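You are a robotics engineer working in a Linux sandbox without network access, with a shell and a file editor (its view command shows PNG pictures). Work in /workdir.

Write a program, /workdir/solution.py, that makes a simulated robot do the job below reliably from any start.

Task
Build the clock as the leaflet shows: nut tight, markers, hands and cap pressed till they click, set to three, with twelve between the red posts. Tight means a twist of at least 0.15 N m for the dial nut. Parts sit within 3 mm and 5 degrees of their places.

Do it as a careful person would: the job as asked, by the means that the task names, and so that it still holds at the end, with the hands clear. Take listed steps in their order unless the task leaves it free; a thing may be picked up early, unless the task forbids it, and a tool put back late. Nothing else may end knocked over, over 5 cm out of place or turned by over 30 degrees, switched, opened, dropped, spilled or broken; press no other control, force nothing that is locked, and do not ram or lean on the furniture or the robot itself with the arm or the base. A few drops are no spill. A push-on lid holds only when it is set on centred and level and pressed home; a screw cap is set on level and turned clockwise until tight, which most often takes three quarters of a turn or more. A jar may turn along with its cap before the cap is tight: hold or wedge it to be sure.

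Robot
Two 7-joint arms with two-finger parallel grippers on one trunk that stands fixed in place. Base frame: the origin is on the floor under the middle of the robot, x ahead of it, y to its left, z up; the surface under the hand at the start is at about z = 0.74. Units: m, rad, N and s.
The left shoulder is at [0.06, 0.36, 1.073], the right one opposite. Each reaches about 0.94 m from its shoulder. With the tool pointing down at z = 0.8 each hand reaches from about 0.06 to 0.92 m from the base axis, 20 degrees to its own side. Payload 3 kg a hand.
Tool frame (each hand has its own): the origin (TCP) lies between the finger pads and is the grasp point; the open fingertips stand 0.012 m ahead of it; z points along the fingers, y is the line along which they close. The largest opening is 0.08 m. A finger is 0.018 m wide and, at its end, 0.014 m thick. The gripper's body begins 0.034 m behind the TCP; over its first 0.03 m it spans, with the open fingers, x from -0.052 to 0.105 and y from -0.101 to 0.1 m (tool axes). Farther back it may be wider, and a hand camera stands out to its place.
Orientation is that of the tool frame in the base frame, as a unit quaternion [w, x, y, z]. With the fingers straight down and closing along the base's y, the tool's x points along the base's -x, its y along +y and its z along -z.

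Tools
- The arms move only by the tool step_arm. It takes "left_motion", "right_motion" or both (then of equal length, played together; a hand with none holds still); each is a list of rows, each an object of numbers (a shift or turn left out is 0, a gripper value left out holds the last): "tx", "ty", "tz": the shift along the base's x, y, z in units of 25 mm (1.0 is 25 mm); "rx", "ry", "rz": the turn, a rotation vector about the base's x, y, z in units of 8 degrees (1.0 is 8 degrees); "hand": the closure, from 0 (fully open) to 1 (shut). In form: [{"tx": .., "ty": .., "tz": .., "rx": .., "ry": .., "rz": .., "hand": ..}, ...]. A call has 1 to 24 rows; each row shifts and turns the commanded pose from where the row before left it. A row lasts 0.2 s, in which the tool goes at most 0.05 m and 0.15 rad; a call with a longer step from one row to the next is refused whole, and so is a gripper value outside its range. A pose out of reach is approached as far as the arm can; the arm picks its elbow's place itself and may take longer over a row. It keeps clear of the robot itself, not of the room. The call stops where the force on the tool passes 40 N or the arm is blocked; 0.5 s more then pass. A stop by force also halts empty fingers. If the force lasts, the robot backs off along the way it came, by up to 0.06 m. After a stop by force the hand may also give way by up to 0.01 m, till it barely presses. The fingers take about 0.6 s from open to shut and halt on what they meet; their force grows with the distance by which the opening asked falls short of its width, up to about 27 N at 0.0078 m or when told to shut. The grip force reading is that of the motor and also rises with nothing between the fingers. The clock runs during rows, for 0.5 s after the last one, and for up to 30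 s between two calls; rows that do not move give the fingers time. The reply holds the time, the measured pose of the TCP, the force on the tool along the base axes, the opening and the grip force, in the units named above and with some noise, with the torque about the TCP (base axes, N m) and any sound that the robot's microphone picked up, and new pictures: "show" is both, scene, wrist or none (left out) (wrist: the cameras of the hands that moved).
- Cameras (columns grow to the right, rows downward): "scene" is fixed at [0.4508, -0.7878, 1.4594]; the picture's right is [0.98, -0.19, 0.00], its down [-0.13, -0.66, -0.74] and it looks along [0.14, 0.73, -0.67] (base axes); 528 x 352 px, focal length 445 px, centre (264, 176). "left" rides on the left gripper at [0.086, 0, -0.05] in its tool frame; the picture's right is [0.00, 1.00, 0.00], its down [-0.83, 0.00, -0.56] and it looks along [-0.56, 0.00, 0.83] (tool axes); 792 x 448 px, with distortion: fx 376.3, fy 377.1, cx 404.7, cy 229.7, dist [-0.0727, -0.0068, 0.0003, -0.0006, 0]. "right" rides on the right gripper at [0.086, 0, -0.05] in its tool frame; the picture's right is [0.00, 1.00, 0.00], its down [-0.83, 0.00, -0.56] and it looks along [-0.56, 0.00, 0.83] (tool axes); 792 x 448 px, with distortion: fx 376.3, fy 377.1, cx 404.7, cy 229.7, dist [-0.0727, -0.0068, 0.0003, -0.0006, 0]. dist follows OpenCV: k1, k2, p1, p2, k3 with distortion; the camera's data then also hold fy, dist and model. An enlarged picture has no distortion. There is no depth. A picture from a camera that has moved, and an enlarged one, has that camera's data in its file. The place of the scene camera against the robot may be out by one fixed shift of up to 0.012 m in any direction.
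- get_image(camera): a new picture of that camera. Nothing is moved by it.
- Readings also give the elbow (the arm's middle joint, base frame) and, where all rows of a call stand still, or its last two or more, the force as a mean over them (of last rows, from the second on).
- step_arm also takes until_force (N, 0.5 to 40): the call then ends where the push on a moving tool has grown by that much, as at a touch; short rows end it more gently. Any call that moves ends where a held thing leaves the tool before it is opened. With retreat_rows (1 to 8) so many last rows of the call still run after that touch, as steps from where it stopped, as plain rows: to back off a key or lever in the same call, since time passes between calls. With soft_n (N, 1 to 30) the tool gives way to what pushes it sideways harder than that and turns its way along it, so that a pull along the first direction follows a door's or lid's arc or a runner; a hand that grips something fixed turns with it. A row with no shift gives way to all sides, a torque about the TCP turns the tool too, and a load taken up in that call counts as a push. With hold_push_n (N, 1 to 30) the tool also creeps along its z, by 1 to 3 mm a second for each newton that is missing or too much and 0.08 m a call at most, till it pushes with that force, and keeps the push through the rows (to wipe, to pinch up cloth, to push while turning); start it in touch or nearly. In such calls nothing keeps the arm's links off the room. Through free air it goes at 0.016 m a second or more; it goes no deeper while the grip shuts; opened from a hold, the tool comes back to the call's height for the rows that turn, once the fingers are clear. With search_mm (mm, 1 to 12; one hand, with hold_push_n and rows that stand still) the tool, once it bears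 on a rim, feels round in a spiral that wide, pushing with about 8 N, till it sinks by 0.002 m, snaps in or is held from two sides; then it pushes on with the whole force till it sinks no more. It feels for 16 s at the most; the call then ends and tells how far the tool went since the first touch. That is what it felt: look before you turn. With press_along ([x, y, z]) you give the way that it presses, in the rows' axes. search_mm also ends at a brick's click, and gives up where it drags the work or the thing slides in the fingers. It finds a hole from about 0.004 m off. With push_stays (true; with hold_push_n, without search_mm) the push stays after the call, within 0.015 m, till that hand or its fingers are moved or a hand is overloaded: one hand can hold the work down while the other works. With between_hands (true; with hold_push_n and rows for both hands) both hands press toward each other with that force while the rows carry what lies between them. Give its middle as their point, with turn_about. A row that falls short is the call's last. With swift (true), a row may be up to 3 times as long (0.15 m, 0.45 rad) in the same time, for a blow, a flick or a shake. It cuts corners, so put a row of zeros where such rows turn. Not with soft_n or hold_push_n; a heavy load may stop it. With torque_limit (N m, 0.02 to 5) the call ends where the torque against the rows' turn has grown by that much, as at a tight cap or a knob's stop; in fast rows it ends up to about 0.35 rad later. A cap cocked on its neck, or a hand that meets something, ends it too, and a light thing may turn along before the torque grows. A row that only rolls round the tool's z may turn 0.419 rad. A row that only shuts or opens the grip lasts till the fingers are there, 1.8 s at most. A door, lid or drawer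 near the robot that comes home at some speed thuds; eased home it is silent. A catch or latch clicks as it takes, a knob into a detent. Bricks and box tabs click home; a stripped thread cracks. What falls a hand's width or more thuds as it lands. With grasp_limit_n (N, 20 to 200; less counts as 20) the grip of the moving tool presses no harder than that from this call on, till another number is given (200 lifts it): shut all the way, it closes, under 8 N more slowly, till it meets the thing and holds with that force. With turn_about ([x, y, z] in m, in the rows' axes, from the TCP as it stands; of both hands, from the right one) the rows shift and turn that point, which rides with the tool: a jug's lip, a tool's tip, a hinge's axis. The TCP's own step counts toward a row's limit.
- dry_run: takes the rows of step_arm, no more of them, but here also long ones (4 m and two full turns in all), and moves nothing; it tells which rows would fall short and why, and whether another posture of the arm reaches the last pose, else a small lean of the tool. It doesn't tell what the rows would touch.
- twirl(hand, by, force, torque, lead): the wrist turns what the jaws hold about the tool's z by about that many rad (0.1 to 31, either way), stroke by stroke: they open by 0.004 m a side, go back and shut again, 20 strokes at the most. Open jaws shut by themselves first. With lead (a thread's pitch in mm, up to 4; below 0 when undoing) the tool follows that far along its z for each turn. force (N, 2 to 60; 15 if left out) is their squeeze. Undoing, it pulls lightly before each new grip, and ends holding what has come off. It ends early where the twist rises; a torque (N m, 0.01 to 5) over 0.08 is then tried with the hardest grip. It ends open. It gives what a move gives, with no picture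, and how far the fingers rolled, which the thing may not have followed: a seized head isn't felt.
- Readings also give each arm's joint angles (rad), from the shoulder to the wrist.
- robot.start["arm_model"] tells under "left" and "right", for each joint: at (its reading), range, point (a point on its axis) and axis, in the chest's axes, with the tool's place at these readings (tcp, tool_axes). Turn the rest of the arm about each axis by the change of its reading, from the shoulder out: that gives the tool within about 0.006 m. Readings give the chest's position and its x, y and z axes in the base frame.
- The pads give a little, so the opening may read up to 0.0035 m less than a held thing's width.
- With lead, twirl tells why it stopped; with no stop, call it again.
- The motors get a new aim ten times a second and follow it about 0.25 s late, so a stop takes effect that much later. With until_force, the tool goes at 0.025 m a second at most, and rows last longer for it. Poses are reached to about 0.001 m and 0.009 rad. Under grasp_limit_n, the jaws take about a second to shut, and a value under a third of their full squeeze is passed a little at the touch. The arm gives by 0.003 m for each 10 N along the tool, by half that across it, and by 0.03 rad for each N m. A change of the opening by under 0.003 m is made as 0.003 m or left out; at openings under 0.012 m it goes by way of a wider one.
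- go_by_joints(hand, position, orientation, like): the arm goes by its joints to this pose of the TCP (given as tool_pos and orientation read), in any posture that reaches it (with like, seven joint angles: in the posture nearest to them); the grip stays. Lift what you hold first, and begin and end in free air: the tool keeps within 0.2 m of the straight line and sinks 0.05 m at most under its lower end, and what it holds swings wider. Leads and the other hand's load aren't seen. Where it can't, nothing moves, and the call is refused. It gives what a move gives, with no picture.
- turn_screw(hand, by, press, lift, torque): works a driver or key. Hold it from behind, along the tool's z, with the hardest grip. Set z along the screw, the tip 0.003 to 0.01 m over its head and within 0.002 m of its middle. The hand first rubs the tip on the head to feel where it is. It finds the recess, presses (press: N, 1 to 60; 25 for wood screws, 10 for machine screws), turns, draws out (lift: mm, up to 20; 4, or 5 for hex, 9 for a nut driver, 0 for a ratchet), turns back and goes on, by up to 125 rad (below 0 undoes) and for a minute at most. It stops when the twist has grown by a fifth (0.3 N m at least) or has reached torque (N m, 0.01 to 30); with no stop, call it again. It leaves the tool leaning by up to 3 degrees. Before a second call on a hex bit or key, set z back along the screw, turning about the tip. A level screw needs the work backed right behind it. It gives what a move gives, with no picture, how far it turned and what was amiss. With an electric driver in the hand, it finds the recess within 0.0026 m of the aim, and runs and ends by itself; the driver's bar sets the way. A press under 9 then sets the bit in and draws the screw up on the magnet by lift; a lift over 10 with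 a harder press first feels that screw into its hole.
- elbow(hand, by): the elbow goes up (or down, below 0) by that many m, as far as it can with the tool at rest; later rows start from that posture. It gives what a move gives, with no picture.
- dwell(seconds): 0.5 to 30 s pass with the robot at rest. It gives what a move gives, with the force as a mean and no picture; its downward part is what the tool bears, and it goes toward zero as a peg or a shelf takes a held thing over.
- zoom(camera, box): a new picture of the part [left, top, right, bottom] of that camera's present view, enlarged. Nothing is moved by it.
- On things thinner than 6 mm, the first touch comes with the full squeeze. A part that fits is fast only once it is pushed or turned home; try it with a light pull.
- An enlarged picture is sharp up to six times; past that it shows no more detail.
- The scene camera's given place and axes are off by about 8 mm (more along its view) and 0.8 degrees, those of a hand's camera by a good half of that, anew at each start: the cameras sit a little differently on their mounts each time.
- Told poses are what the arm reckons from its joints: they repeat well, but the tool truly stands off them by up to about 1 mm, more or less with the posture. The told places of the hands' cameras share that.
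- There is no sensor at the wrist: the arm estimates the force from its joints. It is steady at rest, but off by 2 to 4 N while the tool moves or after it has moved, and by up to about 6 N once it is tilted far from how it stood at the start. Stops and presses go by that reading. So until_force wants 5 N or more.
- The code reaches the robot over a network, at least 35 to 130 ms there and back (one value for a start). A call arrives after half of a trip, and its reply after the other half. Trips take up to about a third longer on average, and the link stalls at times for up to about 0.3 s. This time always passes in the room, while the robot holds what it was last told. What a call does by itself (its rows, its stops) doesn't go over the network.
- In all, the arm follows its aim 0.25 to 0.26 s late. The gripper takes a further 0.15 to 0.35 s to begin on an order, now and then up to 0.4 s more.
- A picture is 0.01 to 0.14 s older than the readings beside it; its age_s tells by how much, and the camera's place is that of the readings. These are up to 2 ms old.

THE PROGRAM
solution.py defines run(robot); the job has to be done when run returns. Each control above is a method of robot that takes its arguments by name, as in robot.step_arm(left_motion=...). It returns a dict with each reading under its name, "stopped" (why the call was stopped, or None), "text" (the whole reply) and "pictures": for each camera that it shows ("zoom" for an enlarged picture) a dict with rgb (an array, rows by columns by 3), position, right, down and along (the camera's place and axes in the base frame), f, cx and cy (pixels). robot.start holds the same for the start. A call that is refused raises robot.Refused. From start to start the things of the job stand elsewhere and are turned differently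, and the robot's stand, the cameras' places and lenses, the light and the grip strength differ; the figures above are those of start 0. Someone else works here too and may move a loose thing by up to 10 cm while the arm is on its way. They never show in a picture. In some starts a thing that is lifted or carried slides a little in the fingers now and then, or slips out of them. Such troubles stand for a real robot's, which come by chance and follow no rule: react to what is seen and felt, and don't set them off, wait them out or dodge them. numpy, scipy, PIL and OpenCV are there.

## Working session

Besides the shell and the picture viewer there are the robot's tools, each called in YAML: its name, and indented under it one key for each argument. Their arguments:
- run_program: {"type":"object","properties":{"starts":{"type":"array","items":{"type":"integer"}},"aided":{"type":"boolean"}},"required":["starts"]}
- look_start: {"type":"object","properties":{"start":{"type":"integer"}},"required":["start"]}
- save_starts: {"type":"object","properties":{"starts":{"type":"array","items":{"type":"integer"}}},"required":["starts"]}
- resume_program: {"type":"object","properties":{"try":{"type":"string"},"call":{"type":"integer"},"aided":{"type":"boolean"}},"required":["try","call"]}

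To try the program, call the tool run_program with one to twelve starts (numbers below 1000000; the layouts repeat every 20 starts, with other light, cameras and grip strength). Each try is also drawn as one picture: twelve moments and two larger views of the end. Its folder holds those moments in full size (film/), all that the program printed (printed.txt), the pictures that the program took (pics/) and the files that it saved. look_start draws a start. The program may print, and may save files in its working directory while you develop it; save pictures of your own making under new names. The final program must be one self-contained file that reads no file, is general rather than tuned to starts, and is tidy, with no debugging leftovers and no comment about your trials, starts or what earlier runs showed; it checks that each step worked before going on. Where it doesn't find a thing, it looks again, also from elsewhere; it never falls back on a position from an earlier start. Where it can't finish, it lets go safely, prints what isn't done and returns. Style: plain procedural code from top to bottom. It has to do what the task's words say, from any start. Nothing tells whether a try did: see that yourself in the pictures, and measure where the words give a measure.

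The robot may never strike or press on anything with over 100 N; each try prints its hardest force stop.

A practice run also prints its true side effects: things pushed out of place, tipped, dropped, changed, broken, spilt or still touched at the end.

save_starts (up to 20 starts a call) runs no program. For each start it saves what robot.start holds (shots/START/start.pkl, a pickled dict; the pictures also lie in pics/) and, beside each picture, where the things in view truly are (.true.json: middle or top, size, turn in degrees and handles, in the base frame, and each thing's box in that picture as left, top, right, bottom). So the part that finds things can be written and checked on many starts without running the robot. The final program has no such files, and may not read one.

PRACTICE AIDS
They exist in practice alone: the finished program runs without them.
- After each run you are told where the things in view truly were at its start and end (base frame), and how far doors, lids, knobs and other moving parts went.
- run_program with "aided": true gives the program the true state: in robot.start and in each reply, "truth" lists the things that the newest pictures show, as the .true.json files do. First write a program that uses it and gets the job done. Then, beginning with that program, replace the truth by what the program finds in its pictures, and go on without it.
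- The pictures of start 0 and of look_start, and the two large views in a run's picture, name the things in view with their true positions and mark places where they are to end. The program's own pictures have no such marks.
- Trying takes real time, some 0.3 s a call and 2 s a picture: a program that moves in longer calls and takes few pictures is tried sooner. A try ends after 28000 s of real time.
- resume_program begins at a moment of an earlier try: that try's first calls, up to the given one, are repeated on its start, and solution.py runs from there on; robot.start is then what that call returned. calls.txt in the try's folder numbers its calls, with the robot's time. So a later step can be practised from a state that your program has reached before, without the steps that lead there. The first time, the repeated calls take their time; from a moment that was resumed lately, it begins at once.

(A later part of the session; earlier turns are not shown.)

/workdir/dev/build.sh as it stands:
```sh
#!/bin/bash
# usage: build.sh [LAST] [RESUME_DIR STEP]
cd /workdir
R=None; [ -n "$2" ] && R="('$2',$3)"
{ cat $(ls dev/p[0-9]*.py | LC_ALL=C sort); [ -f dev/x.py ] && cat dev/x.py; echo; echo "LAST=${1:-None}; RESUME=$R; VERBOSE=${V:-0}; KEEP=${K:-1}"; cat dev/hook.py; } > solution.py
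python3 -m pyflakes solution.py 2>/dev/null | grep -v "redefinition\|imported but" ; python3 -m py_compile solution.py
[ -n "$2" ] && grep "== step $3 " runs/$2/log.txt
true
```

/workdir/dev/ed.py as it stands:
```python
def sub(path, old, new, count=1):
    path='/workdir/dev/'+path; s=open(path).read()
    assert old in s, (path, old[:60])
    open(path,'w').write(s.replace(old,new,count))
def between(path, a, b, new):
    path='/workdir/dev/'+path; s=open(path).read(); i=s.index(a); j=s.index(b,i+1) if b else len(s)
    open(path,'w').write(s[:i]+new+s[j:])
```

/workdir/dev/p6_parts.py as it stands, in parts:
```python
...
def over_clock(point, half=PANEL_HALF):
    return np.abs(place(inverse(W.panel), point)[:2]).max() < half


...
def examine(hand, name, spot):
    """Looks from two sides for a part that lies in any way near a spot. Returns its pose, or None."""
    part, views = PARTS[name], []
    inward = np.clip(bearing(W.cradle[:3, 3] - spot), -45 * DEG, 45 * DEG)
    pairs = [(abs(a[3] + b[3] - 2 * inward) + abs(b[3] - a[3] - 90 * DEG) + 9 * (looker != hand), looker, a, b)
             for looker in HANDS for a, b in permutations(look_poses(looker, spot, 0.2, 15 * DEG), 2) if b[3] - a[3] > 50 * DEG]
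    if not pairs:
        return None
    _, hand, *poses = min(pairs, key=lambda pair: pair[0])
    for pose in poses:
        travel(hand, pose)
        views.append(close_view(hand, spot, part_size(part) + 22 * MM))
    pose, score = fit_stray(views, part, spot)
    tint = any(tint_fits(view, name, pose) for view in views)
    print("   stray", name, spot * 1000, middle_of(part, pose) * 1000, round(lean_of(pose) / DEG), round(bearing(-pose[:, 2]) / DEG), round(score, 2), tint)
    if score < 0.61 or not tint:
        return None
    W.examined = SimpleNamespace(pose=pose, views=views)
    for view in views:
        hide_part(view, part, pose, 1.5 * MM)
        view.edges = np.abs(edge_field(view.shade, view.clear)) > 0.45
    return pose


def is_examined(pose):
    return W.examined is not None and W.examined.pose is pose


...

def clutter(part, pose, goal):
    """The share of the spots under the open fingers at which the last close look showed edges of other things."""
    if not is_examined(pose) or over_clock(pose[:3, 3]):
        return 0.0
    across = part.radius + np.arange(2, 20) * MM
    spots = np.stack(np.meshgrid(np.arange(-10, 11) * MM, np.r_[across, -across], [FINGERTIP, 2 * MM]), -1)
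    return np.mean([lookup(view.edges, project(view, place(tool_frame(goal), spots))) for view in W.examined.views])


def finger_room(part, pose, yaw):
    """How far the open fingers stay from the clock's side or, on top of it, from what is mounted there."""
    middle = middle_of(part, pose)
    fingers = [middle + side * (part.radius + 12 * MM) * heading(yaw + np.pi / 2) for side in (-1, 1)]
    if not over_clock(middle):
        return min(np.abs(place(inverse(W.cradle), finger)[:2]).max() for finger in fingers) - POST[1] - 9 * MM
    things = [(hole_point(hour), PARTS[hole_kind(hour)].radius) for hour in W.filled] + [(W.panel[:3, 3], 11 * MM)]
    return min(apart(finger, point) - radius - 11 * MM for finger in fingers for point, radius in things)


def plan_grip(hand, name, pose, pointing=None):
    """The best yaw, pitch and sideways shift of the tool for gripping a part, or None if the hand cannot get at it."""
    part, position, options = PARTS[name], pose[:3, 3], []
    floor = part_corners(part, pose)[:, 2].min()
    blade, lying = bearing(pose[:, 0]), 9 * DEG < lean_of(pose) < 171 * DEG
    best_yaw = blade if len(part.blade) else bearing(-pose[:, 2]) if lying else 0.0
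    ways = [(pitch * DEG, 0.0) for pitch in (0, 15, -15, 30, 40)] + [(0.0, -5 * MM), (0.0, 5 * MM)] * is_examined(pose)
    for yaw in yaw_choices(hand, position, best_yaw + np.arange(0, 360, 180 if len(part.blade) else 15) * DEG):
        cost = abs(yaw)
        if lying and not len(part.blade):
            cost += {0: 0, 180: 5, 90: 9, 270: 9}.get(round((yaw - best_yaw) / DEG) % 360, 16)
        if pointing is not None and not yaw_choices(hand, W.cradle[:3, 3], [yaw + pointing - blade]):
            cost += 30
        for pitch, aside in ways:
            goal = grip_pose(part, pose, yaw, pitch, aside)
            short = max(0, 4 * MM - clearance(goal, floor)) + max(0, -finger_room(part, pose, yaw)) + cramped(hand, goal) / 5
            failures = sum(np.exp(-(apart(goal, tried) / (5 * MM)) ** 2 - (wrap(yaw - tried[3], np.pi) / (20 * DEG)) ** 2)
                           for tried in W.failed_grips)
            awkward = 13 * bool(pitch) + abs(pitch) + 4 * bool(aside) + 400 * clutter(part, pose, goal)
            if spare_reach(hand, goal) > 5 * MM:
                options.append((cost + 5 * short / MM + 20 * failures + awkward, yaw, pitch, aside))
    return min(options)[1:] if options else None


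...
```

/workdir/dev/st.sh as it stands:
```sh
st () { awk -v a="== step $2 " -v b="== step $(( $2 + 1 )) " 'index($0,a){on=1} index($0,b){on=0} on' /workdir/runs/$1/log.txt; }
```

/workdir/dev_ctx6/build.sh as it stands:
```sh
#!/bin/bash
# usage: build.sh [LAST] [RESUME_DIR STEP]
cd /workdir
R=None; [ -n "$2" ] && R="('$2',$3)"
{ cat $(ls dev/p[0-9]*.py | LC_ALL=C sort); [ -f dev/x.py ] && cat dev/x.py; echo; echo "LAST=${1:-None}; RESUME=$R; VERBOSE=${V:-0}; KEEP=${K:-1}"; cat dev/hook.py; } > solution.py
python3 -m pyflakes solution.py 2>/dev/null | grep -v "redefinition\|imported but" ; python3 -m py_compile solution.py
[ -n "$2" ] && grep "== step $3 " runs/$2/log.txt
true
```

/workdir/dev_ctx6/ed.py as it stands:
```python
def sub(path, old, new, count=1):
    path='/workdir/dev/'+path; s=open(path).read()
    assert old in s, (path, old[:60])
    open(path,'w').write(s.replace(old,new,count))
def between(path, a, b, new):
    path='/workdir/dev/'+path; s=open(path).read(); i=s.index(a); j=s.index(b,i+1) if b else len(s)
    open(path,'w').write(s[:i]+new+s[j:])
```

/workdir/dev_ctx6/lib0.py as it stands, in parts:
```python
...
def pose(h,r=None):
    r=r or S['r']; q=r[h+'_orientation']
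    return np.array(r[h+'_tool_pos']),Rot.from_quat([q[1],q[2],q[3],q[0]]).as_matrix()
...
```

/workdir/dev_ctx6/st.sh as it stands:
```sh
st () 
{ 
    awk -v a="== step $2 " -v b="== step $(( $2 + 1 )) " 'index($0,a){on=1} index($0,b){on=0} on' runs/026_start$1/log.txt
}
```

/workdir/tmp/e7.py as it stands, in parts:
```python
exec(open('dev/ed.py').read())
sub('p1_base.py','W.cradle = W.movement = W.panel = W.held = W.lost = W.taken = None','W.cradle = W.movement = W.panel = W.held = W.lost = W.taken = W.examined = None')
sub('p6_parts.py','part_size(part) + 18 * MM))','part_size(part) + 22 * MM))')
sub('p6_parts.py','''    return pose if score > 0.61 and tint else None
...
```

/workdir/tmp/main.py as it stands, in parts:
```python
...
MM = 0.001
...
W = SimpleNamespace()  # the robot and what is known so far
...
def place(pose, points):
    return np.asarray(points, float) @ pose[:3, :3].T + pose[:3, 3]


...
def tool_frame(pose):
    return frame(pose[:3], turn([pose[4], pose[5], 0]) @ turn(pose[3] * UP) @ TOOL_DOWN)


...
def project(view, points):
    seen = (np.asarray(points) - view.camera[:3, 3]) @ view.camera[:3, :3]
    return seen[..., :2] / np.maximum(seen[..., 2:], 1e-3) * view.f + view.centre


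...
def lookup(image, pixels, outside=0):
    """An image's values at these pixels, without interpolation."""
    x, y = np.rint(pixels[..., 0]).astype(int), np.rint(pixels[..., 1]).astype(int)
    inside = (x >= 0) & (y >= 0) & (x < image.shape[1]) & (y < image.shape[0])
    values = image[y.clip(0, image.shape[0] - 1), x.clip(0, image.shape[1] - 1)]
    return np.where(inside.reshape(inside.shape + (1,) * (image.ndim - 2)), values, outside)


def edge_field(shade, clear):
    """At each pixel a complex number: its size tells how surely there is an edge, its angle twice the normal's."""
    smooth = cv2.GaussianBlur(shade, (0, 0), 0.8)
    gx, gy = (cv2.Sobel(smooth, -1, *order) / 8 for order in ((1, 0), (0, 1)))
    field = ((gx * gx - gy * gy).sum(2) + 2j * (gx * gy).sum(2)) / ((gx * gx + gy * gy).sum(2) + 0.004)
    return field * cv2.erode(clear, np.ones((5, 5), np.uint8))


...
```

View /workdir/tmp/a.png

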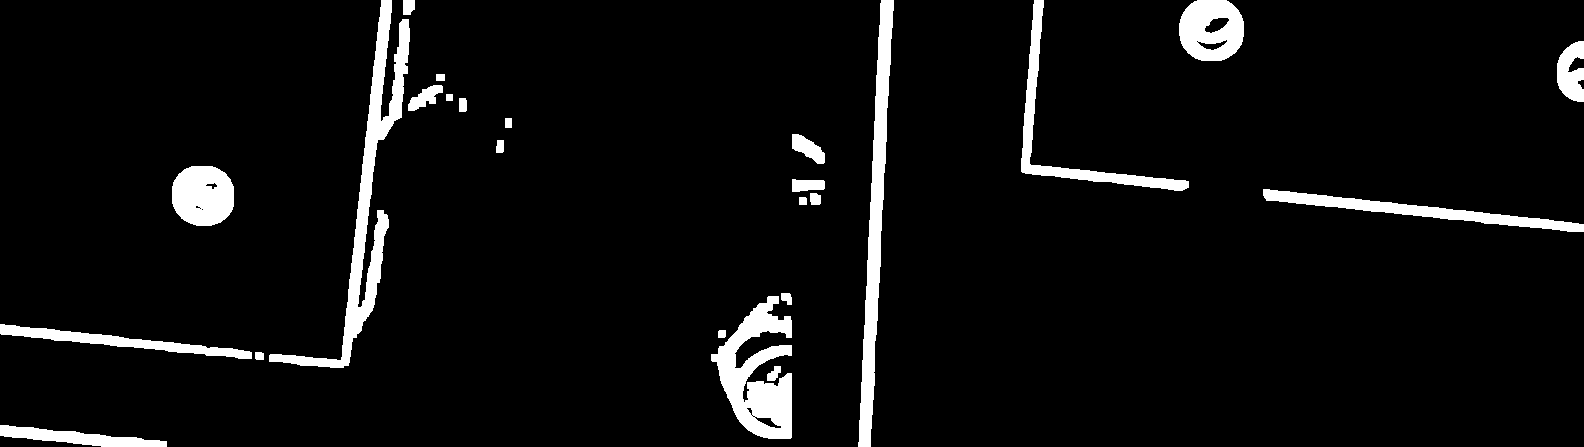

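```bash
cd /workdir; cat > /tmp/e.py <<'E'
exec(open('dev/ed.py').read())
sub('p6_parts.py','view.edges = np.abs(edge_field(view.shade, view.clear)) > 0.45','view.edges = cv2.dilate(np.uint8(np.abs(edge_field(view.shade, view.clear)) > 0.3), np.ones((7, 7), np.uint8))')
between('p6_parts.py','def clutter(','def finger_room(','''def clutter(part, pose, goal):
    """The share of the spots in the fingers' way at which both of the last close looks showed an edge of another thing."""
    if not is_examined(pose) or over_clock(pose[:3, 3]):
        return 0.0
    across = part.radius + np.arange(0, 20) * MM
    spots = np.stack(np.meshgrid(np.arange(-9, 10) * MM, np.r_[across, -across], np.arange(1, 9) * MM), -1)
    return np.all([lookup(view.edges, project(view, place(tool_frame(goal), spots))) for view in W.examined.views], 0).mean()


''')
sub('p6_parts.py','400 * clutter(part, pose, goal)','150 * np.sqrt(clutter(part, pose, goal))')
E
python3 /tmp/e.py; grep -n "def clutter" -A9 dev/p6_parts.py; dev/build.sh 23 034_start50 15
```

```text
155:def clutter(part, pose, goal):
156-    """The share of the spots in the fingers' way at which both of the last close looks showed an edge of another thing."""
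157-    if not is_examined(pose) or over_clock(pose[:3, 3]):
158-        return 0.0
159-    across = part.radius + np.arange(0, 20) * MM
160-    spots = np.stack(np.meshgrid(np.arange(-9, 10) * MM, np.r_[across, -across], np.arange(1, 9) * MM), -1)
161-    return np.all([lookup(view.edges, project(view, place(tool_frame(goal), spots))) for view in W.examined.views], 0).mean()
162-
163-
164-def finger_room(part, pose, yaw):
== step 15 small marker 5 call 1249 real 482 elbow y 0.32
```

resume_program:
  try: "034_start50"
  call: 1249

```text
start 50: the program ran to its end; ended at 2056 s after 276 calls; force stops 0; side effects: none; picture: runs/036_start50/film.png
truly, at the start (base frame, m): clock cradle middle [0.512, -0.119, 0.772], turned 91.0 degrees; clock movement middle [0.336, -0.294, 0.779], turned -50.0 degrees; rubber washer middle [0.54, 0.207, 0.758], turned -97.0 degrees; poured panel middle [0.532, -0.365, 0.792], turned -92.0 degrees; brass washer middle [0.534, 0.153, 0.757], turned -97.0 degrees; dial nut middle [0.544, 0.098, 0.753], turned 121.0 degrees; large marker middle [0.387, 0.225, 0.761], turned -97.0 degrees; small marker middle [0.43, 0.22, 0.761], turned -97.0 degrees; small marker middle [0.425, 0.174, 0.761], turned -97.0 degrees; large marker middle [0.381, 0.179, 0.761], turned -97.0 degrees; small marker middle [0.42, 0.129, 0.761], turned -97.0 degrees; small marker middle [0.414, 0.083, 0.761], turned -97.0 degrees; large marker middle [0.376, 0.134, 0.761], turned -97.0 degrees; small marker middle [0.474, 0.215, 0.761], turned -97.0 degrees; small marker middle [0.469, 0.169, 0.761], turned -97.0 degrees; large marker middle [0.37, 0.088, 0.761], turned -97.0 degrees
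truly, at the end (base frame, m): clock cradle middle [0.507, -0.116, 0.772], turned 89.0 degrees; clock movement middle [0.497, -0.116, 0.804], turned 89.0 degrees; poured panel middle [0.506, -0.116, 0.797], turned -91.0 degrees; brass washer middle [0.506, -0.116, 0.801], turned -111.0 degrees; dial nut middle [0.506, -0.116, 0.807], turned 95.0 degrees; large marker middle [0.505, -0.189, 0.802], turned -136.0 degrees; small marker middle [0.504, -0.168, 0.806], turned -107.0 degrees; small marker middle [0.542, -0.179, 0.802], turned -99.0 degrees; large marker middle [0.433, -0.115, 0.802], turned -68.0 degrees; small marker middle [0.469, -0.178, 0.802], turned 82.0 degrees; small marker middle [0.561, -0.12, 0.806], turned -54.0 degrees; large marker middle [0.579, -0.116, 0.802], turned -132.0 degrees; small marker middle [0.569, -0.153, 0.802], turned -124.0 degrees; small marker middle [0.534, 0.194, 0.755], turned 41.0 degrees; large marker middle [0.507, -0.043, 0.802], turned -64.0 degrees; small marker middle [0.57, -0.08, 0.802], turned 99.0 degrees
small marker 5: the small marker could not be gripped
small marker 5: the small marker could not be gripped
small marker 5: the small marker could not be gripped
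small marker 5: the small marker could not be gripped
small marker 5: the small marker could not be gripped
small marker 5: the small marker could not be gripped
GAVE UP small marker 5
```

```bash
cd /workdir; . dev/st.sh; st 036_start50 15 | grep -E "plan|stray|TROUBLE|until_force': 6.0} l \[... *[0-9.]* *[0-9.]* 7[67]|closer" | cut -c1-200; cat dev/p4_handle.py
```

```text
   stray small marker [ 600.19 -118.24  763.97] [ 598.97 -113.41  758.77] 103 2 0.39 False
  #1300 t1774 step_arm 7 {'until_force': 6.0} l [480.   73.1 770.8] F[-1.  1. -0.] w20.7 
TROUBLE small marker 5: the small marker could not be gripped
   stray small marker [485.33  81.31 755.19] [486.05  79.74 753.02] 179 15 0.67 True
   plan left -90 0 0.0 0.008
  #1345 t1828 step_arm 13 {'until_force': 6.0} l [486.   80.2 770.6] F[ 0.  1. -0.] w21.6 stopped in row 11 (left hand): the force on the tool changed by as much as was asked; the commanded pose now l
TROUBLE small marker 5: the small marker could not be gripped
   stray small marker [485.5   80.   758.42] [485.85  80.   753.57] 179 -69 0.69 True
   plan left -75 0 -5.0 0.005
TROUBLE small marker 5: the small marker could not be gripped
   stray small marker [485.5   80.   758.42] [485.92  79.85 753.65] 179 7 0.67 True
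   plan left -120 0 0.0 0.011
  #1435 t1942 step_arm 13 {'until_force': 6.0} l [485.8  79.5 770.5] F[-2.  1.  1.] w21.6 stopped in row 11 (left hand): the force on the tool changed by as much as was asked; the commanded pose now l
TROUBLE small marker 5: the small marker could not be gripped
   stray small marker [485.5   79.5  758.42] [485.93  79.9  753.54] 179 -44 0.68 True
   plan left -45 0 -5.0 0.013
  #1478 t1998 step_arm 13 {'until_force': 6.0} l [482.8  83.3 770.5] F[-1.  0.  1.] w21.6 stopped in row 11 (left hand): the force on the tool changed by as much as was asked; the commanded pose now l
TROUBLE small marker 5: the small marker could not be gripped
   stray small marker [485.5   79.5  758.42] [485.81  80.12 754.22] 177 -162 0.68 True
   plan left -60 0 5.0 0.021
  #1523 t2054 step_arm 13 {'until_force': 6.0} l [488.4  75.4 770.6] F[-1. -0. -2.] w21.6 stopped in row 11 (left hand): the force on the tool changed by as much as was asked; the commanded pose now l
TROUBLE small marker 5: the small marker could not be gripped


# ---------------------------------------------------------------- getting about and looking around

CARRY = 140 * MM  # the height above the table at which the tool travels
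PARKING = {"left": (0.5, 0.35, 1.2), "right": (0.36, -0.44, 1.05)}
LOOKOUTS = {"left": ((0.53, 0.17, 1.02, 22), (0.42, 0.17, 1.02, 22), (0.6, 0.2, 1.02, 15), (0.48, -0.04, 1.04, 22)),
            "right": ((0.51, -0.3, 1.08, 22), (0.42, -0.33, 1.02, 22), (0.6, -0.35, 1.02, 15), (0.48, -0.1, 1.04, 22))}
CALIBRATION_VIEWS = ((-70, 12, 0.22), (0, -8, 0.27), (0, 18, 0.2), (80, 25, 0.2), (160, 12, 0.22))  # yaw, pitch, range


def other(hand):
    return HANDS[hand == "left"]


def rise(hand):
    """Straight up to the travelling height."""
    for _ in range(2):
        short = W.table + CARRY - W.aim[hand][2]
        if short > 3 * MM:
            lift(hand, short, 0.2)


def swing(hand, goal):
    """Turns the tool on the spot by the last joint alone, and sets the elbow upright over the arm."""
    joints, angle = reading(hand, "joint angles"), azimuth(hand, goal)
    like = [-SIDE[hand] * angle, joints[1], 0.0, joints[3], 0.0, joints[5], SIDE[hand] * (goal[3] - angle)]
    x, y, z, w = Rotation.from_matrix(tool_frame(goal)[:3, :3]).as_quat().tolist()
    try:
        reply = note(W.robot.go_by_joints(hand=hand, position=goal[:3].tolist(), orientation=[w, x, y, z],
                                          like=[float(joint) for joint in like]))
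    except W.robot.Refused:
        print("   swing refused", hand, goal, joints)
        move(hand, goal)
        return
    W.aim[hand] = goal.copy()
    if reply["stopped"]:
        W.aim[hand] = pose_now(hand)
        raise Trouble(f"a turn was stopped: {reply['stopped']}")


def cross(hand, goal):
    """A move high above the table. Big turns by rows would swing the elbow out, so they are left to the wrist."""
    unturned = goal.copy()
    unturned[3] = W.aim[hand][3] + azimuth(hand, goal) - azimuth(hand, W.aim[hand])
    small = abs(goal[3] - unturned[3]) < 50 * DEG
    if small or np.abs(unturned - W.aim[hand]).max() > 2 * MM:
        move(hand, goal if small else unturned)
    if abs(reading(hand, "joint angles")[2]) > 0.3:
        high = raised(goal, max(0.0, W.table + 0.22 - goal[2]))
        move(hand, raised(W.aim[hand], high[2] - goal[2]))
        swing(hand, high)
        move(hand, goal)
    elif not small:
        swing(hand, goal)


def park(hand):
    goal = pose_at(PARKING[hand])
    if np.abs(W.aim[hand] - goal).max() > 0.02:
        rise(hand)
        cross(hand, goal)


def travel(hand, goal):
    """Up, across and down to a tool pose, with the other hand out of the way."""
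    park(other(hand))
    if apart(goal, W.aim[hand]) > 15 * MM or np.abs(goal[3:] - W.aim[hand][3:]).max() > 10 * DEG:
        rise(hand)
        cross(hand, raised(goal, max(0.0, W.table + CARRY - goal[2])))
        if goal[2] > W.table + CARRY - MM:
            return
    move(hand, goal)


def lookout(hand, index):
    *position, pitch = LOOKOUTS[hand][index]
    return pose_at(position, 0.0, pitch * DEG)


def look_around(hand):
    """Yields wide pictures of the table: the latest ones first, then new ones from place after place."""
    yield from sorted(W.views[::-1], key=lambda view: view.hand != hand)[:4]
    for looker in (hand, other(hand)):
        for index in range(len(LOOKOUTS[looker])):
            travel(looker, lookout(looker, index))
            W.views.append(wide_view(looker))
            yield W.views[-1]


def calibration_marks(view):
    """The panel's holes for the right camera, the markers in their rack for the left one."""
    if view.hand == "right":
        panel = find_panel(view, W.table + PANEL_ON_BLOCK)
        if panel is None:
            return [], []
        panel[:3, 3] = on_level(view, project(view, panel[:3, 3]), W.table + PANEL_ON_BLOCK)
        outlines = [partial(hole_outline, hole_kind(hour)) for hour in range(12)]
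        return outlines, place(panel, hole_places())
    markers = [(name, pose) for name in ("small marker", "large marker") for pose in find_parts(view, name)]
    middle = np.median([pose[:3, 3] for _, pose in markers] or [np.zeros(3)], 0)
    markers = [(name, pose) for name, pose in markers if apart(pose[:3, 3], middle) < 0.13]
    if len(markers) < 6:
        return [], []
    pixels = project(view, [pose[:3, 3] for _, pose in markers])
    return ([partial(round_outline, PARTS[name]) for name, _ in markers],
            on_level(view, pixels, W.table + PARTS["small marker"].top))


def calibrate(hand):
    """Finds how a camera really sits on its hand, by looking at the same marks from all round."""
    for index in (0, 1, 0, 2, 3):
        W.mount[hand] = W.told_mount[hand]
        travel(hand, lookout(hand, index))
        overview = wide_view(hand)
        outlines, marks = calibration_marks(overview)
        if not outlines:
            continue
        views = []
        for yaw, pitch, distance in CALIBRATION_VIEWS:
            yaw = yaw if hand == "right" else -yaw - 20
            travel(hand, viewpoint(hand, np.mean(marks, 0), distance, yaw * DEG, pitch * DEG))
            views.append(close_view(hand, marks, 25 * MM))
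        marks, spread = solve_mount(views, outlines, marks, size_known=hand == "right")
        if spread < 0.5 * MM:
            W.mount_doubt[hand] = 1.5 * MM
            overview.camera = overview.tool @ W.mount[hand]
            W.views.append(overview)
            if hand == "right":
                W.table = marks[0, 2] - PANEL_ON_BLOCK
            return
    raise Trouble(f"the {hand} camera could not be calibrated")


# ---------------------------------------------------------------- gripping and feeling

def touch_down(hand, z, force=6.0, step=1.0 * MM):
    """Lowers the tool slowly to the height z. Returns whether it touched something on the way."""
    goal = raised(W.aim[hand], z - W.aim[hand][2])
    return play(lines({hand: goal}, step / 0.2), until_force=force) is not None


def grip(hand, width):
    """Shuts the jaws. Returns whether they stand as on a thing of this width."""
    set_jaws(hand, 0)
    return width - 4.5 * MM < opening(hand) < width + 1.5 * MM


def hold(hand, name, pose):
    """Notes that the jaws have gripped a thing that stands at this pose."""
    W.held = SimpleNamespace(hand=hand, name=name, pose=inverse(tool_now(hand)) @ pose, opening=opening(hand),
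                             give=1.3 * MM if name == "rubber washer" else 2.5 * MM, spoiled=False)


def let_go(room=10 * MM):
    hand, W.held = W.held.hand, None
    set_jaws(hand, opening(hand) + room)
    lift(hand, 30 * MM)


def push(hand, force, seconds=1.6, **options):
    """Presses along the tool with this force."""
    note(W.robot.step_arm(**{hand + "_motion": [row()] * round(seconds / 0.2)}, hold_push_n=force, **options))
    W.aim[hand] = pose_now(hand)


def clearance(pose, floor):
    """How far the hand's body and camera stay from the clock and from a level floor at this tool pose."""
    points = place(tool_frame(pose), HAND_POINTS)
    local = place(inverse(W.cradle), points)
    level = np.abs(local[:, :2]).max(1)
    return min(points[:, 2].min() - floor, *(np.maximum(level - half, local[:, 2] - top).min() for half, top in CLOCK_STEPS))


def yaw_choices(hand, position, yaws):
    """The given yaws and their full turns that the wrist can take at this place, nearest to neutral first."""
    choices = [wrap(yaw) + turns * 2 * np.pi for yaw in yaws for turns in (-1, 0, 1)]
    return sorted((yaw for yaw in choices if spare_roll(hand, pose_at(position, yaw)) > 8 * DEG), key=abs)
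```

```bash
cd /workdir; dev/build.sh; cat dev/p6b_mount.py dev/p9_run.py
```

```text
# ---------------------------------------------------------------- keeping track of the clock, whose cradle is loose

def shaft_point(height):
    return place(W.movement, [0, 0, height])


def hole_point(hour):
    return place(W.panel, hole_places()[hour])


def seat_point(name):
    """Where the middle of a part's foot belongs."""
    return hole_point(W.hour) if PARTS[name].pin else shaft_point(SEATS[name])


def hand_for(point, preferred="left"):
    if W.held is not None:
        return W.held.hand
    return preferred if spare_reach(preferred, pose_at(point + 14 * MM * UP)) > 15 * MM else other(preferred)


def follow_clock(pose, former):
    """Moves all that is known of the clock on the table as one of its parts was seen to have moved."""
    change = upright(np.r_[pose[:2, 3], 0], bearing(pose[:, 0])) @ inverse(upright(np.r_[former[:2, 3], 0], bearing(former[:, 0])))
    W.cradle, W.movement, W.panel = change @ W.cradle, change @ W.movement, change @ W.panel


def measure_dial(hand, point):
    """Measures the dial about a point, past what the hand may hold. Returns the picture."""
    view = close_view(hand, point, 85 * MM)
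    if W.held is not None:
        hide_part(view, PARTS[W.held.name], view.tool @ W.held.pose, 3 * MM)
    pose = search([view], dial_outline, turned(W.panel, np.arange(-3, 4) * DEG), 8 * MM, 0.7 * MM)[0]
    pose, seen = fit([view], dial_outline, pose, doubts(2 * MM, MM, DEG))
    print("   dial", (pose - W.panel)[:3, 3] * 1000, round(seen, 2))
    if seen < 0.5:
        raise Trouble("the panel is not where it was")
    follow_clock(pose, W.panel)
    W.panel = pose
    return view


def measure_shaft(views, outline):
    """Measures where the shaft stands. With the panel on, the dial has been measured first."""
    pose = search(views, outline, [W.movement], (1.6 if W.panel_seated else 5) * MM, 0.4 * MM)[0]
    pose, seen = fit(views, outline, pose, doubts(MM, 0.3 * MM), 0.6 * MM)
    print("   shaft", (pose - W.movement)[:3, 3] * 1000, round(seen, 2), round(likeness(views, outline, pose), 2))
    if seen > 0.45:
        follow_clock(pose, W.movement)
    elif not W.panel_seated:
        raise Trouble("the shaft is not where it was")


def part_at(hand, name, pointing=None):
    """Looks whether a part stands on its seat or a little above it. Returns the pose of its foot, or None."""
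    part, highest = PARTS[name], (10 if name == "dial nut" else 5) * MM
    outline = partial(round_outline, without_blade(part))
    for yaw in (0, -60 * DEG):
        travel(hand, pose_at(seat_point(name) + 62 * MM * UP, yaw))
        if W.panel_seated:
            measure_dial(hand, seat_point(name))
        foot = seat_point(name)
        tip = place(upright(foot, pointing or 0.0), [part_size(part), 0, 0])
        view = close_view(hand, [foot, foot + 30 * MM * UP, tip], part.radius + 10 * MM)
        if SEATS.get(name, 1) < SEATS["hour hand"]:
            measure_shaft([view], partial(shaft_outline, above=SEATS[name] + part.height + highest - 3 * MM))
        foot = seat_point(name)
        poses = [upright(foot + (part.height + up) * UP, pointing or 0.0) for up in np.arange(-1.5 * MM, highest, 0.4 * MM)]
        pose = search([view], outline, poses, 1.2 * MM, 0.4 * MM, [heading(yaw + np.pi / 2), np.zeros(3)])[0]
        pose, blade_score = aim_blade([view], part, pose) if len(part.blade) else (pose, 1.0)
        pose, seen = fit([view], partial(round_outline, part), pose, part_doubts(part, 0.3 * MM, MM), 0.7 * MM)
        print("   sits", (pose[:3, 3] - foot - part.height * UP) * 1000, round(wrap(bearing(pose[:, 0]) - (pointing or 0)) / DEG, 1), round(seen, 2), round(likeness([view], outline, pose), 2), round(blade_score, 2))
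        if seen > 0.45 and blade_score > 0.55 and tint_fits(view, name, pose):
            return pose @ frame(-part.height * UP)
    return None


def already_there(hand, name, pointing=None):
    """Whether an earlier attempt has left the part in its place."""
    there = W.attempt > 0 and W.held is None and part_at(hand, name, pointing) is not None
    W.lost = None if there else W.lost
    return there


# ---------------------------------------------------------------- putting parts on the shaft

def blade_yaw(pointing):
    """The tool's yaw over the clock at which the held hand points this way."""
    hand = W.held.hand
    yaw = pointing - bearing((TOOL_DOWN @ W.held.pose[:3, :3])[:, 0])
    choices = [wrap(yaw) + turns * 2 * np.pi for turns in (-1, 0, 1)]
    return max(choices, key=lambda choice: spare_roll(hand, pose_at(W.movement[:3, 3], choice)))


def over_shaft(pointing=None):
    """Brings the held part just over the shaft's tip, measuring both. Returns the tool pose that has it on its seat."""
    hand, name, views = W.held.hand, W.held.name, []
    part, yaw = PARTS[name], 0.0 if pointing is None else blade_yaw(pointing)
    aside = max((yaw - 50 * DEG, yaw + 50 * DEG), key=lambda look: spare_roll(hand, pose_at(W.movement[:3, 3], look)))
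    for look in (aside, yaw):
        beside = 13 * MM * bool(len(part.blade)) * heading(look + np.pi / 2)
        (move if views else travel)(hand, tool_with(shaft_point(SHAFT[-1][1]) + 12 * MM * UP + beside, look))
        if W.panel_seated and not views:
            measure_dial(hand, W.panel[:3, 3])
        tip = place(tool_now(hand) @ W.held.pose, [part_size(part), 0, -part.height])
        views.append(close_view(hand, [shaft_point(SEATS[name] - 8 * MM), held_point(), tip], part.radius + 7 * MM))
        measure_held(views[-1])
    measure_shaft(views, partial(stack_outline, name))
    yaw = 0.0 if pointing is None else blade_yaw(pointing)
    move(hand, tool_with(shaft_point(SHAFT[-1][1] + 2.5 * MM), yaw), 0.05)
    return tool_with(seat_point(name), yaw)


def slide_on(hand, goal, slack, caught=0.0):
    """Lowers the held part to within some slack of its seat, feeling for the opening if it bears on a rim.
    Otherwise it is lifted off again, unless it is low enough to have been caught."""
    def within(height):
        print("   down", (pose_now(hand) - goal)[:3] * 1000)
        return W.clicks or pose_now(hand)[2] < goal[2] + height

    touch_down(hand, goal[2] - 2.5 * MM, step=1.5 * MM)
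    if within(slack):
        return
    push(hand, 8, search_mm=2.5)
    if not within(min(slack, 4 * MM)):
        touch_down(hand, goal[2] - 2.5 * MM, step=1.5 * MM)
    if within(max(slack, caught)):
        return
    rise(hand)
    W.held.spoiled = W.attempt % 2 == 1
    raise Trouble(f"the {W.held.name} does not go on")


def press_with_fingers(hand, name, force):
    """Presses on a part's top with the fingertips, which stand to both sides of the shaft if it goes through."""
    part = PARTS[name]
    pose = pose_at(seat_point(name) + (part.height + FINGERTIP) * UP)
    set_jaws(hand, 6 * MM if len(part.blade) else 3 * part.bore)
    travel(hand, raised(pose, 20 * MM))
    touch_down(hand, pose[2] - 3 * MM, step=1.2 * MM)
    push(hand, force)
    print("   top press", (pose_now(hand) - pose)[:3] * 1000, W.clicks)
    lift(hand, 30 * MM)


def fit_washer(name):
    hand = hand_for(shaft_point(SHAFT[-1][1]))
    if not already_there(hand, name):
        fetch(name, hand)
        slide_on(hand, over_shaft(), SHAFT[0][1] - SEATS[name] - 3 * MM)
        let_go()
    for _ in range(2):
        pose = part_at(hand, name)
        if pose is not None and pose[2, 3] < seat_point(name)[2] + 2.5 * MM:
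            return
        press_with_fingers(hand, name, 6)
    W.lost = seat_point(name)
    raise Trouble(f"the {name} does not lie flat in its place")


def nut_is_tight(hand):
    """Whether a short further turn meets a twist well over the one asked for."""
    width = 2 * PARTS["dial nut"].radius
    if spare_roll(hand, W.aim[hand] - np.r_[0, 0, 0, 30 * DEG, 0, 0]) < 0:
        move(hand, W.aim[hand] + np.r_[0, 0, 0, 45 * DEG, 0, 0])
    gripped, start = grip(hand, width), W.aim[hand].copy()
    stopped = play({hand: [start - np.r_[0, 0, 0, angle, 0, 0] for angle in np.arange(3, 16, 3) * DEG]}, torque_limit=NUT_TWIST)
    print("   twist", round((pose_now(hand) - start)[3] / DEG, 1), bool(stopped))
    return gripped and stopped is not None and "torque" in stopped


def twirl(hand, angle, lead):
    """Turns the nut clockwise stroke by stroke. Returns whether the twist has risen."""
    stopped = note(W.robot.twirl(hand=hand, by=angle, force=15, torque=NUT_TWIST, lead=lead / MM))["stopped"]
    follow_wrist(hand)
    return "twist" in (stopped or "")


def tighten_nut():
    """Starts the nut on its thread and runs it down, taking it afresh where it stands after every few turns."""
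    hand, name = hand_for(shaft_point(SHAFT[-1][1])), "dial nut"
    part, tight = PARTS[name], False
    if not already_there(hand, name):
        fetch(name, hand)
        slide_on(hand, over_shaft(), 8.2 * MM, 13 * MM)
        W.held = None
        twirl(hand, 12, NUT_PITCH)
        lift(hand, 30 * MM)
    for _ in range(7):
        pose = part_at(hand, name)
        if pose is None:
            W.lost = seat_point(name)
            raise Trouble("the dial nut is not on the bush")
        left = max(pose[2, 3] - seat_point(name)[2], 0.0)
        if tight and left < 2.5 * MM:
            return
        set_jaws(hand, 2 * part.radius + 10 * MM)
        move(hand, grip_pose(part, upright(seat_point(name) + (part.height + left / 2) * UP), W.aim[hand][3]), 0.05)
        tight = twirl(hand, 31, NUT_PITCH / 2) and nut_is_tight(hand)
        set_jaws(hand, 2 * part.radius + 10 * MM)
        lift(hand, 30 * MM)
    raise Trouble("the dial nut does not come tight")


def pointing_to(hour):
    return bearing(W.cradle[:, 0]) - hour * np.pi / 6


def turn_hand(hand, name, foot, angle):
    """Turns a hand by its hub while it is still loose on the shaft; once it has clicked it is fast."""
    part = PARTS[name]
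    yaws = yaw_choices(hand, foot[:3, 3], bearing(foot[:, 0]) + np.array([0, np.pi]))
    yaw = max(yaws, key=lambda yaw: min(spare_roll(hand, pose_at(foot[:3, 3], yaw + by)) for by in (0, angle)))
    goal = grip_pose(part, frame((part.height + MM) * UP) @ foot, yaw)
    set_jaws(hand, 2 * part.radius + 8 * MM)
    travel(hand, raised(goal, 30 * MM))
    touch_down(hand, goal[2], step=3 * MM)
    set_jaws(hand, 0)
    play(lines({hand: W.aim[hand] + np.r_[0, 0, 0, angle, 0, 0]}, 0.03), torque_limit=0.25)
    set_jaws(hand, 2 * part.radius + 8 * MM)
    lift(hand, 30 * MM)


def click_home(hand, name, pointing=None):
    """Presses the held part home, and then with the fingertips if no click was heard."""
    if W.held is not None:
        push(hand, 20)
        print("   pushed", W.clicks)
        let_go()
    for force in (28, 30, 30):
        if W.clicks:
            return
        foot = part_at(hand, name, pointing)
        if foot is None:
            W.lost = seat_point(name)
            raise Trouble(f"the {name} is not in its place")
        error = 0.0 if pointing is None else wrap(pointing - bearing(foot[:, 0]))
        if abs(error) > (3 + W.attempt) * DEG:
            turn_hand(hand, name, foot, error)
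        else:
            press_with_fingers(hand, name, force)
    if not W.clicks:
        raise Trouble(f"the {name} does not click")


def fit_hand(name, preferred):
    hand, pointing = hand_for(shaft_point(SHAFT[-1][1]), preferred), pointing_to(HOURS[name])
    if not already_there(hand, name, pointing):
        fetch(name, hand, pointing)
        slide_on(hand, over_shaft(pointing), 3 * MM)
    click_home(hand, name, pointing_to(HOURS[name]))


def fit_cap():
    hand, name = hand_for(shaft_point(SHAFT[-1][1])), "cap"
    if not already_there(hand, name):
        fetch(name, hand)
        slide_on(hand, over_shaft(), 2.2 * MM)
    click_home(hand, name)


# ---------------------------------------------------------------- the markers

def over_hole(hour):
    """Brings the held marker just over its hole, measuring both. Returns the tool pose that has it on its seat."""
    hand, part = W.held.hand, PARTS[W.held.name]
    travel(hand, tool_with(hole_point(hour) + 60 * MM * UP, 0.0))
    measure_dial(hand, hole_point(hour))
    move(hand, tool_with(hole_point(hour) + (part.pin + 10 * MM) * UP, 0.0))
    view = close_view(hand, [hole_point(hour), held_point()], 14 * MM)
    measure_held(view)
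    outline = partial(hole_outline, hole_kind(hour))
    hole = search([view], outline, [upright(hole_point(hour))], 2 * MM, 0.3 * MM)[0]
    hole, seen = fit([view], outline, hole, doubts(MM, 0.3 * MM), 0.6 * MM)
    print("   hole", hour, (hole[:3, 3] - hole_point(hour)) * 1000, round(seen, 2))
    middle = (hole[:3, 3] + hole_point(hour)) / 2 if seen > 0.45 else hole_point(hour)
    move(hand, tool_with(middle + (part.pin + 2 * MM) * UP, 0.0), 0.03)
    return tool_with(middle, 0.0)


def set_marker(name):
    """Sets a marker into one of the empty holes of its size, the farthest first: those may need the right hand."""
    if W.attempt == 0:
        empty = [hour for hour in range(12) if hole_kind(hour) == name and hour not in W.filled]
        W.hour = max(empty, key=lambda hour: apart(hole_point(hour), shoulder("left")))
    hand = hand_for(hole_point(W.hour))
    if not already_there(hand, name):
        fetch(name, hand)
        slide_on(hand, over_hole(W.hour), 2.3 * MM)
    click_home(hand, name)
    W.filled.add(W.hour)


# ---------------------------------------------------------------- the job

def lift_hands():
    """Takes both hands up; one that holds nothing opens first."""
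    rest()
    for hand in HANDS:
        follow_wrist(hand)
        if W.aim[hand][2] < W.table + CARRY - 3 * MM and (W.held is None or W.held.hand != hand):
            set_jaws(hand, min(opening(hand) + 8 * MM, FULL_OPENING))
        rise(hand)
        if np.abs(W.aim[hand][4:]).max() > 30 * DEG:
            move(hand, pose_at(W.aim[hand][:3], W.aim[hand][3]))


def regroup():
    """After a trouble: the hands up, and a fresh look at where the clock stands."""
    W.views.clear()
    lift_hands()
    if W.cradle is not None:
        measure_cradle(W.held.hand if W.held else hand_for(W.cradle[:3, 3] + 0.1 * UP))


def inspect_clock():
    """Checks from above that the markers and the cap are in their places and that the hands show three o'clock."""
    hand, amiss = hand_for(shaft_point(SHAFT[-1][1])), []
    travel(hand, viewpoint(hand, W.panel[:3, 3], 0.25, (0, 40, -40)[W.attempt % 3] * DEG, 15 * DEG))
    view = measure_dial(hand, W.panel[:3, 3])
    for name, foot in [(hole_kind(hour), hole_point(hour)) for hour in range(12)] + [("cap", seat_point("cap"))]:
        part = PARTS[name]
        score = search([view], partial(round_outline, part), [upright(foot + part.height * UP)], 2 * MM, 0.5 * MM)[1]
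        print("   final", name, round(score, 2))
        amiss += [f"a {name} is not in its place"] * int(score < 0.35)
    for name, hour in HOURS.items():
        part = PARTS[name]
        pose = aim_blade([view], part, upright(seat_point(name) + part.height * UP, pointing_to(hour)), 45)[0]
        pose, seen = fit([view], partial(blade_outline, part), pose, doubts(MM, yaw=3 * DEG))
        error = wrap(bearing(pose[:, 0]) - pointing_to(hour))
        print(f"The {name} is {abs(error) / DEG:.1f} degrees off {hour}.", round(seen, 2))
        amiss += [f"the {name} does not point to {hour}"] * int(seen < 0.4 or abs(error) > 5 * DEG)
    if amiss:
        raise Trouble(", ".join(amiss))


def persist(name, step):
    """Tries a step until it has worked. Returns whether it has."""
    W.clicks = 0
    for W.attempt in range(6):
        try:
            if W.attempt:
                regroup()
            step()
            return True
        except (Trouble, W.robot.Refused) as trouble:
            print(f"TROUBLE {name}: {trouble}")
    return False


STEPS = [("calibrating the right camera", partial(calibrate, "right")),
         ("calibrating the left camera", partial(calibrate, "left")),
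         ("movement", seat_movement),
         ("rubber washer", partial(fit_washer, "rubber washer")),
         ("panel", seat_panel),
         ("brass washer", partial(fit_washer, "brass washer")),
         ("dial nut", tighten_nut),
         *[(f"large marker {count + 1}", partial(set_marker, "large marker")) for count in range(4)],
         *[(f"small marker {count + 1}", partial(set_marker, "small marker")) for count in range(8)],
         ("hour hand", partial(fit_hand, "hour hand", "right")),
         ("minute hand", partial(fit_hand, "minute hand", "left")),
         ("cap", fit_cap),
         ("last look at the clock", inspect_clock)]


def stand_back():
    """Sets down what a hand may still hold, and takes both hands away from the clock."""
    def free_hand():
        if W.held is not None and W.held.name == "movement":
            touch_down(W.held.hand, W.table + FINGERTIP + CASE_HEIGHT, step=4 * MM)
            let_go()
        elif W.held is not None:
            set_down()

    for action in (free_hand, free_hand, lift_hands, partial(park, "left"), partial(park, "right")):
        try:
            action()
        except (Trouble, W.robot.Refused) as trouble:
            print(f"While standing back: {trouble}")


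def run(robot):
    begin(robot)
    undone = [name for name, _ in dropwhile(lambda step: persist(*step), STEPS)]
    stand_back()
    print("Not done: " + ", ".join(undone) if undone else "The clock is built and set to three.")
```

run_program:
  starts: [59]

```text
start 59: the program ran to its end; ended at 1246 s after 910 calls; force stops 0; side effects: none; picture: runs/037_start59/film.png
truly, at the start (base frame, m): clock cradle middle [0.49, -0.11, 0.772], turned -90.0 degrees; clock movement middle [0.345, -0.303, 0.779], turned -4.0 degrees; rubber washer middle [0.533, 0.217, 0.758], turned -91.0 degrees; poured panel middle [0.535, -0.396, 0.792], turned -96.0 degrees; brass washer middle [0.532, 0.163, 0.757], turned -91.0 degrees; dial nut middle [0.532, 0.108, 0.753], turned -91.0 degrees; large marker middle [0.378, 0.219, 0.761], turned -91.0 degrees; small marker middle [0.422, 0.218, 0.761], turned -91.0 degrees; small marker middle [0.422, 0.172, 0.761], turned -91.0 degrees; large marker middle [0.378, 0.173, 0.761], turned -91.0 degrees; small marker middle [0.421, 0.126, 0.761], turned -91.0 degrees; small marker middle [0.42, 0.08, 0.761], turned -91.0 degrees; large marker middle [0.377, 0.127, 0.761], turned -91.0 degrees; small marker middle [0.466, 0.218, 0.761], turned -91.0 degrees; small marker middle [0.466, 0.172, 0.761], turned -91.0 degrees; large marker middle [0.376, 0.081, 0.761], turned -91.0 degrees
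truly, at the end (base frame, m): clock cradle middle [0.488, -0.11, 0.772], turned -90.0 degrees; rubber washer middle [0.489, -0.11, 0.792], turned -88.0 degrees; poured panel middle [0.488, -0.11, 0.797], turned -90.0 degrees; brass washer middle [0.489, -0.109, 0.801], turned -98.0 degrees; dial nut middle [0.488, -0.11, 0.807], turned -129.0 degrees; large marker middle [0.561, -0.11, 0.802], turned -91.0 degrees; small marker middle [0.425, -0.073, 0.802], turned -91.0 degrees; small marker middle [0.525, -0.046, 0.802], turned -91.0 degrees; large marker middle [0.488, -0.037, 0.802], turned -91.0 degrees; small marker middle [0.452, -0.046, 0.802], turned -91.0 degrees; small marker middle [0.451, -0.173, 0.802], turned -46.0 degrees; large marker middle [0.415, -0.109, 0.802], turned -91.0 degrees; small marker middle [0.551, -0.073, 0.802], turned -91.0 degrees; small marker middle [0.524, -0.173, 0.802], turned -91.0 degrees; large marker middle [0.488, -0.183, 0.802], turned -76.0 degrees; small marker middle [0.425, -0.146, 0.802], turned -91.0 degrees
hour hand: the hour hand is not to be made out in the fingers
hour hand: the hour hand is not to be made out in the fingers
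hour hand: the right hand fell short of its goal
```

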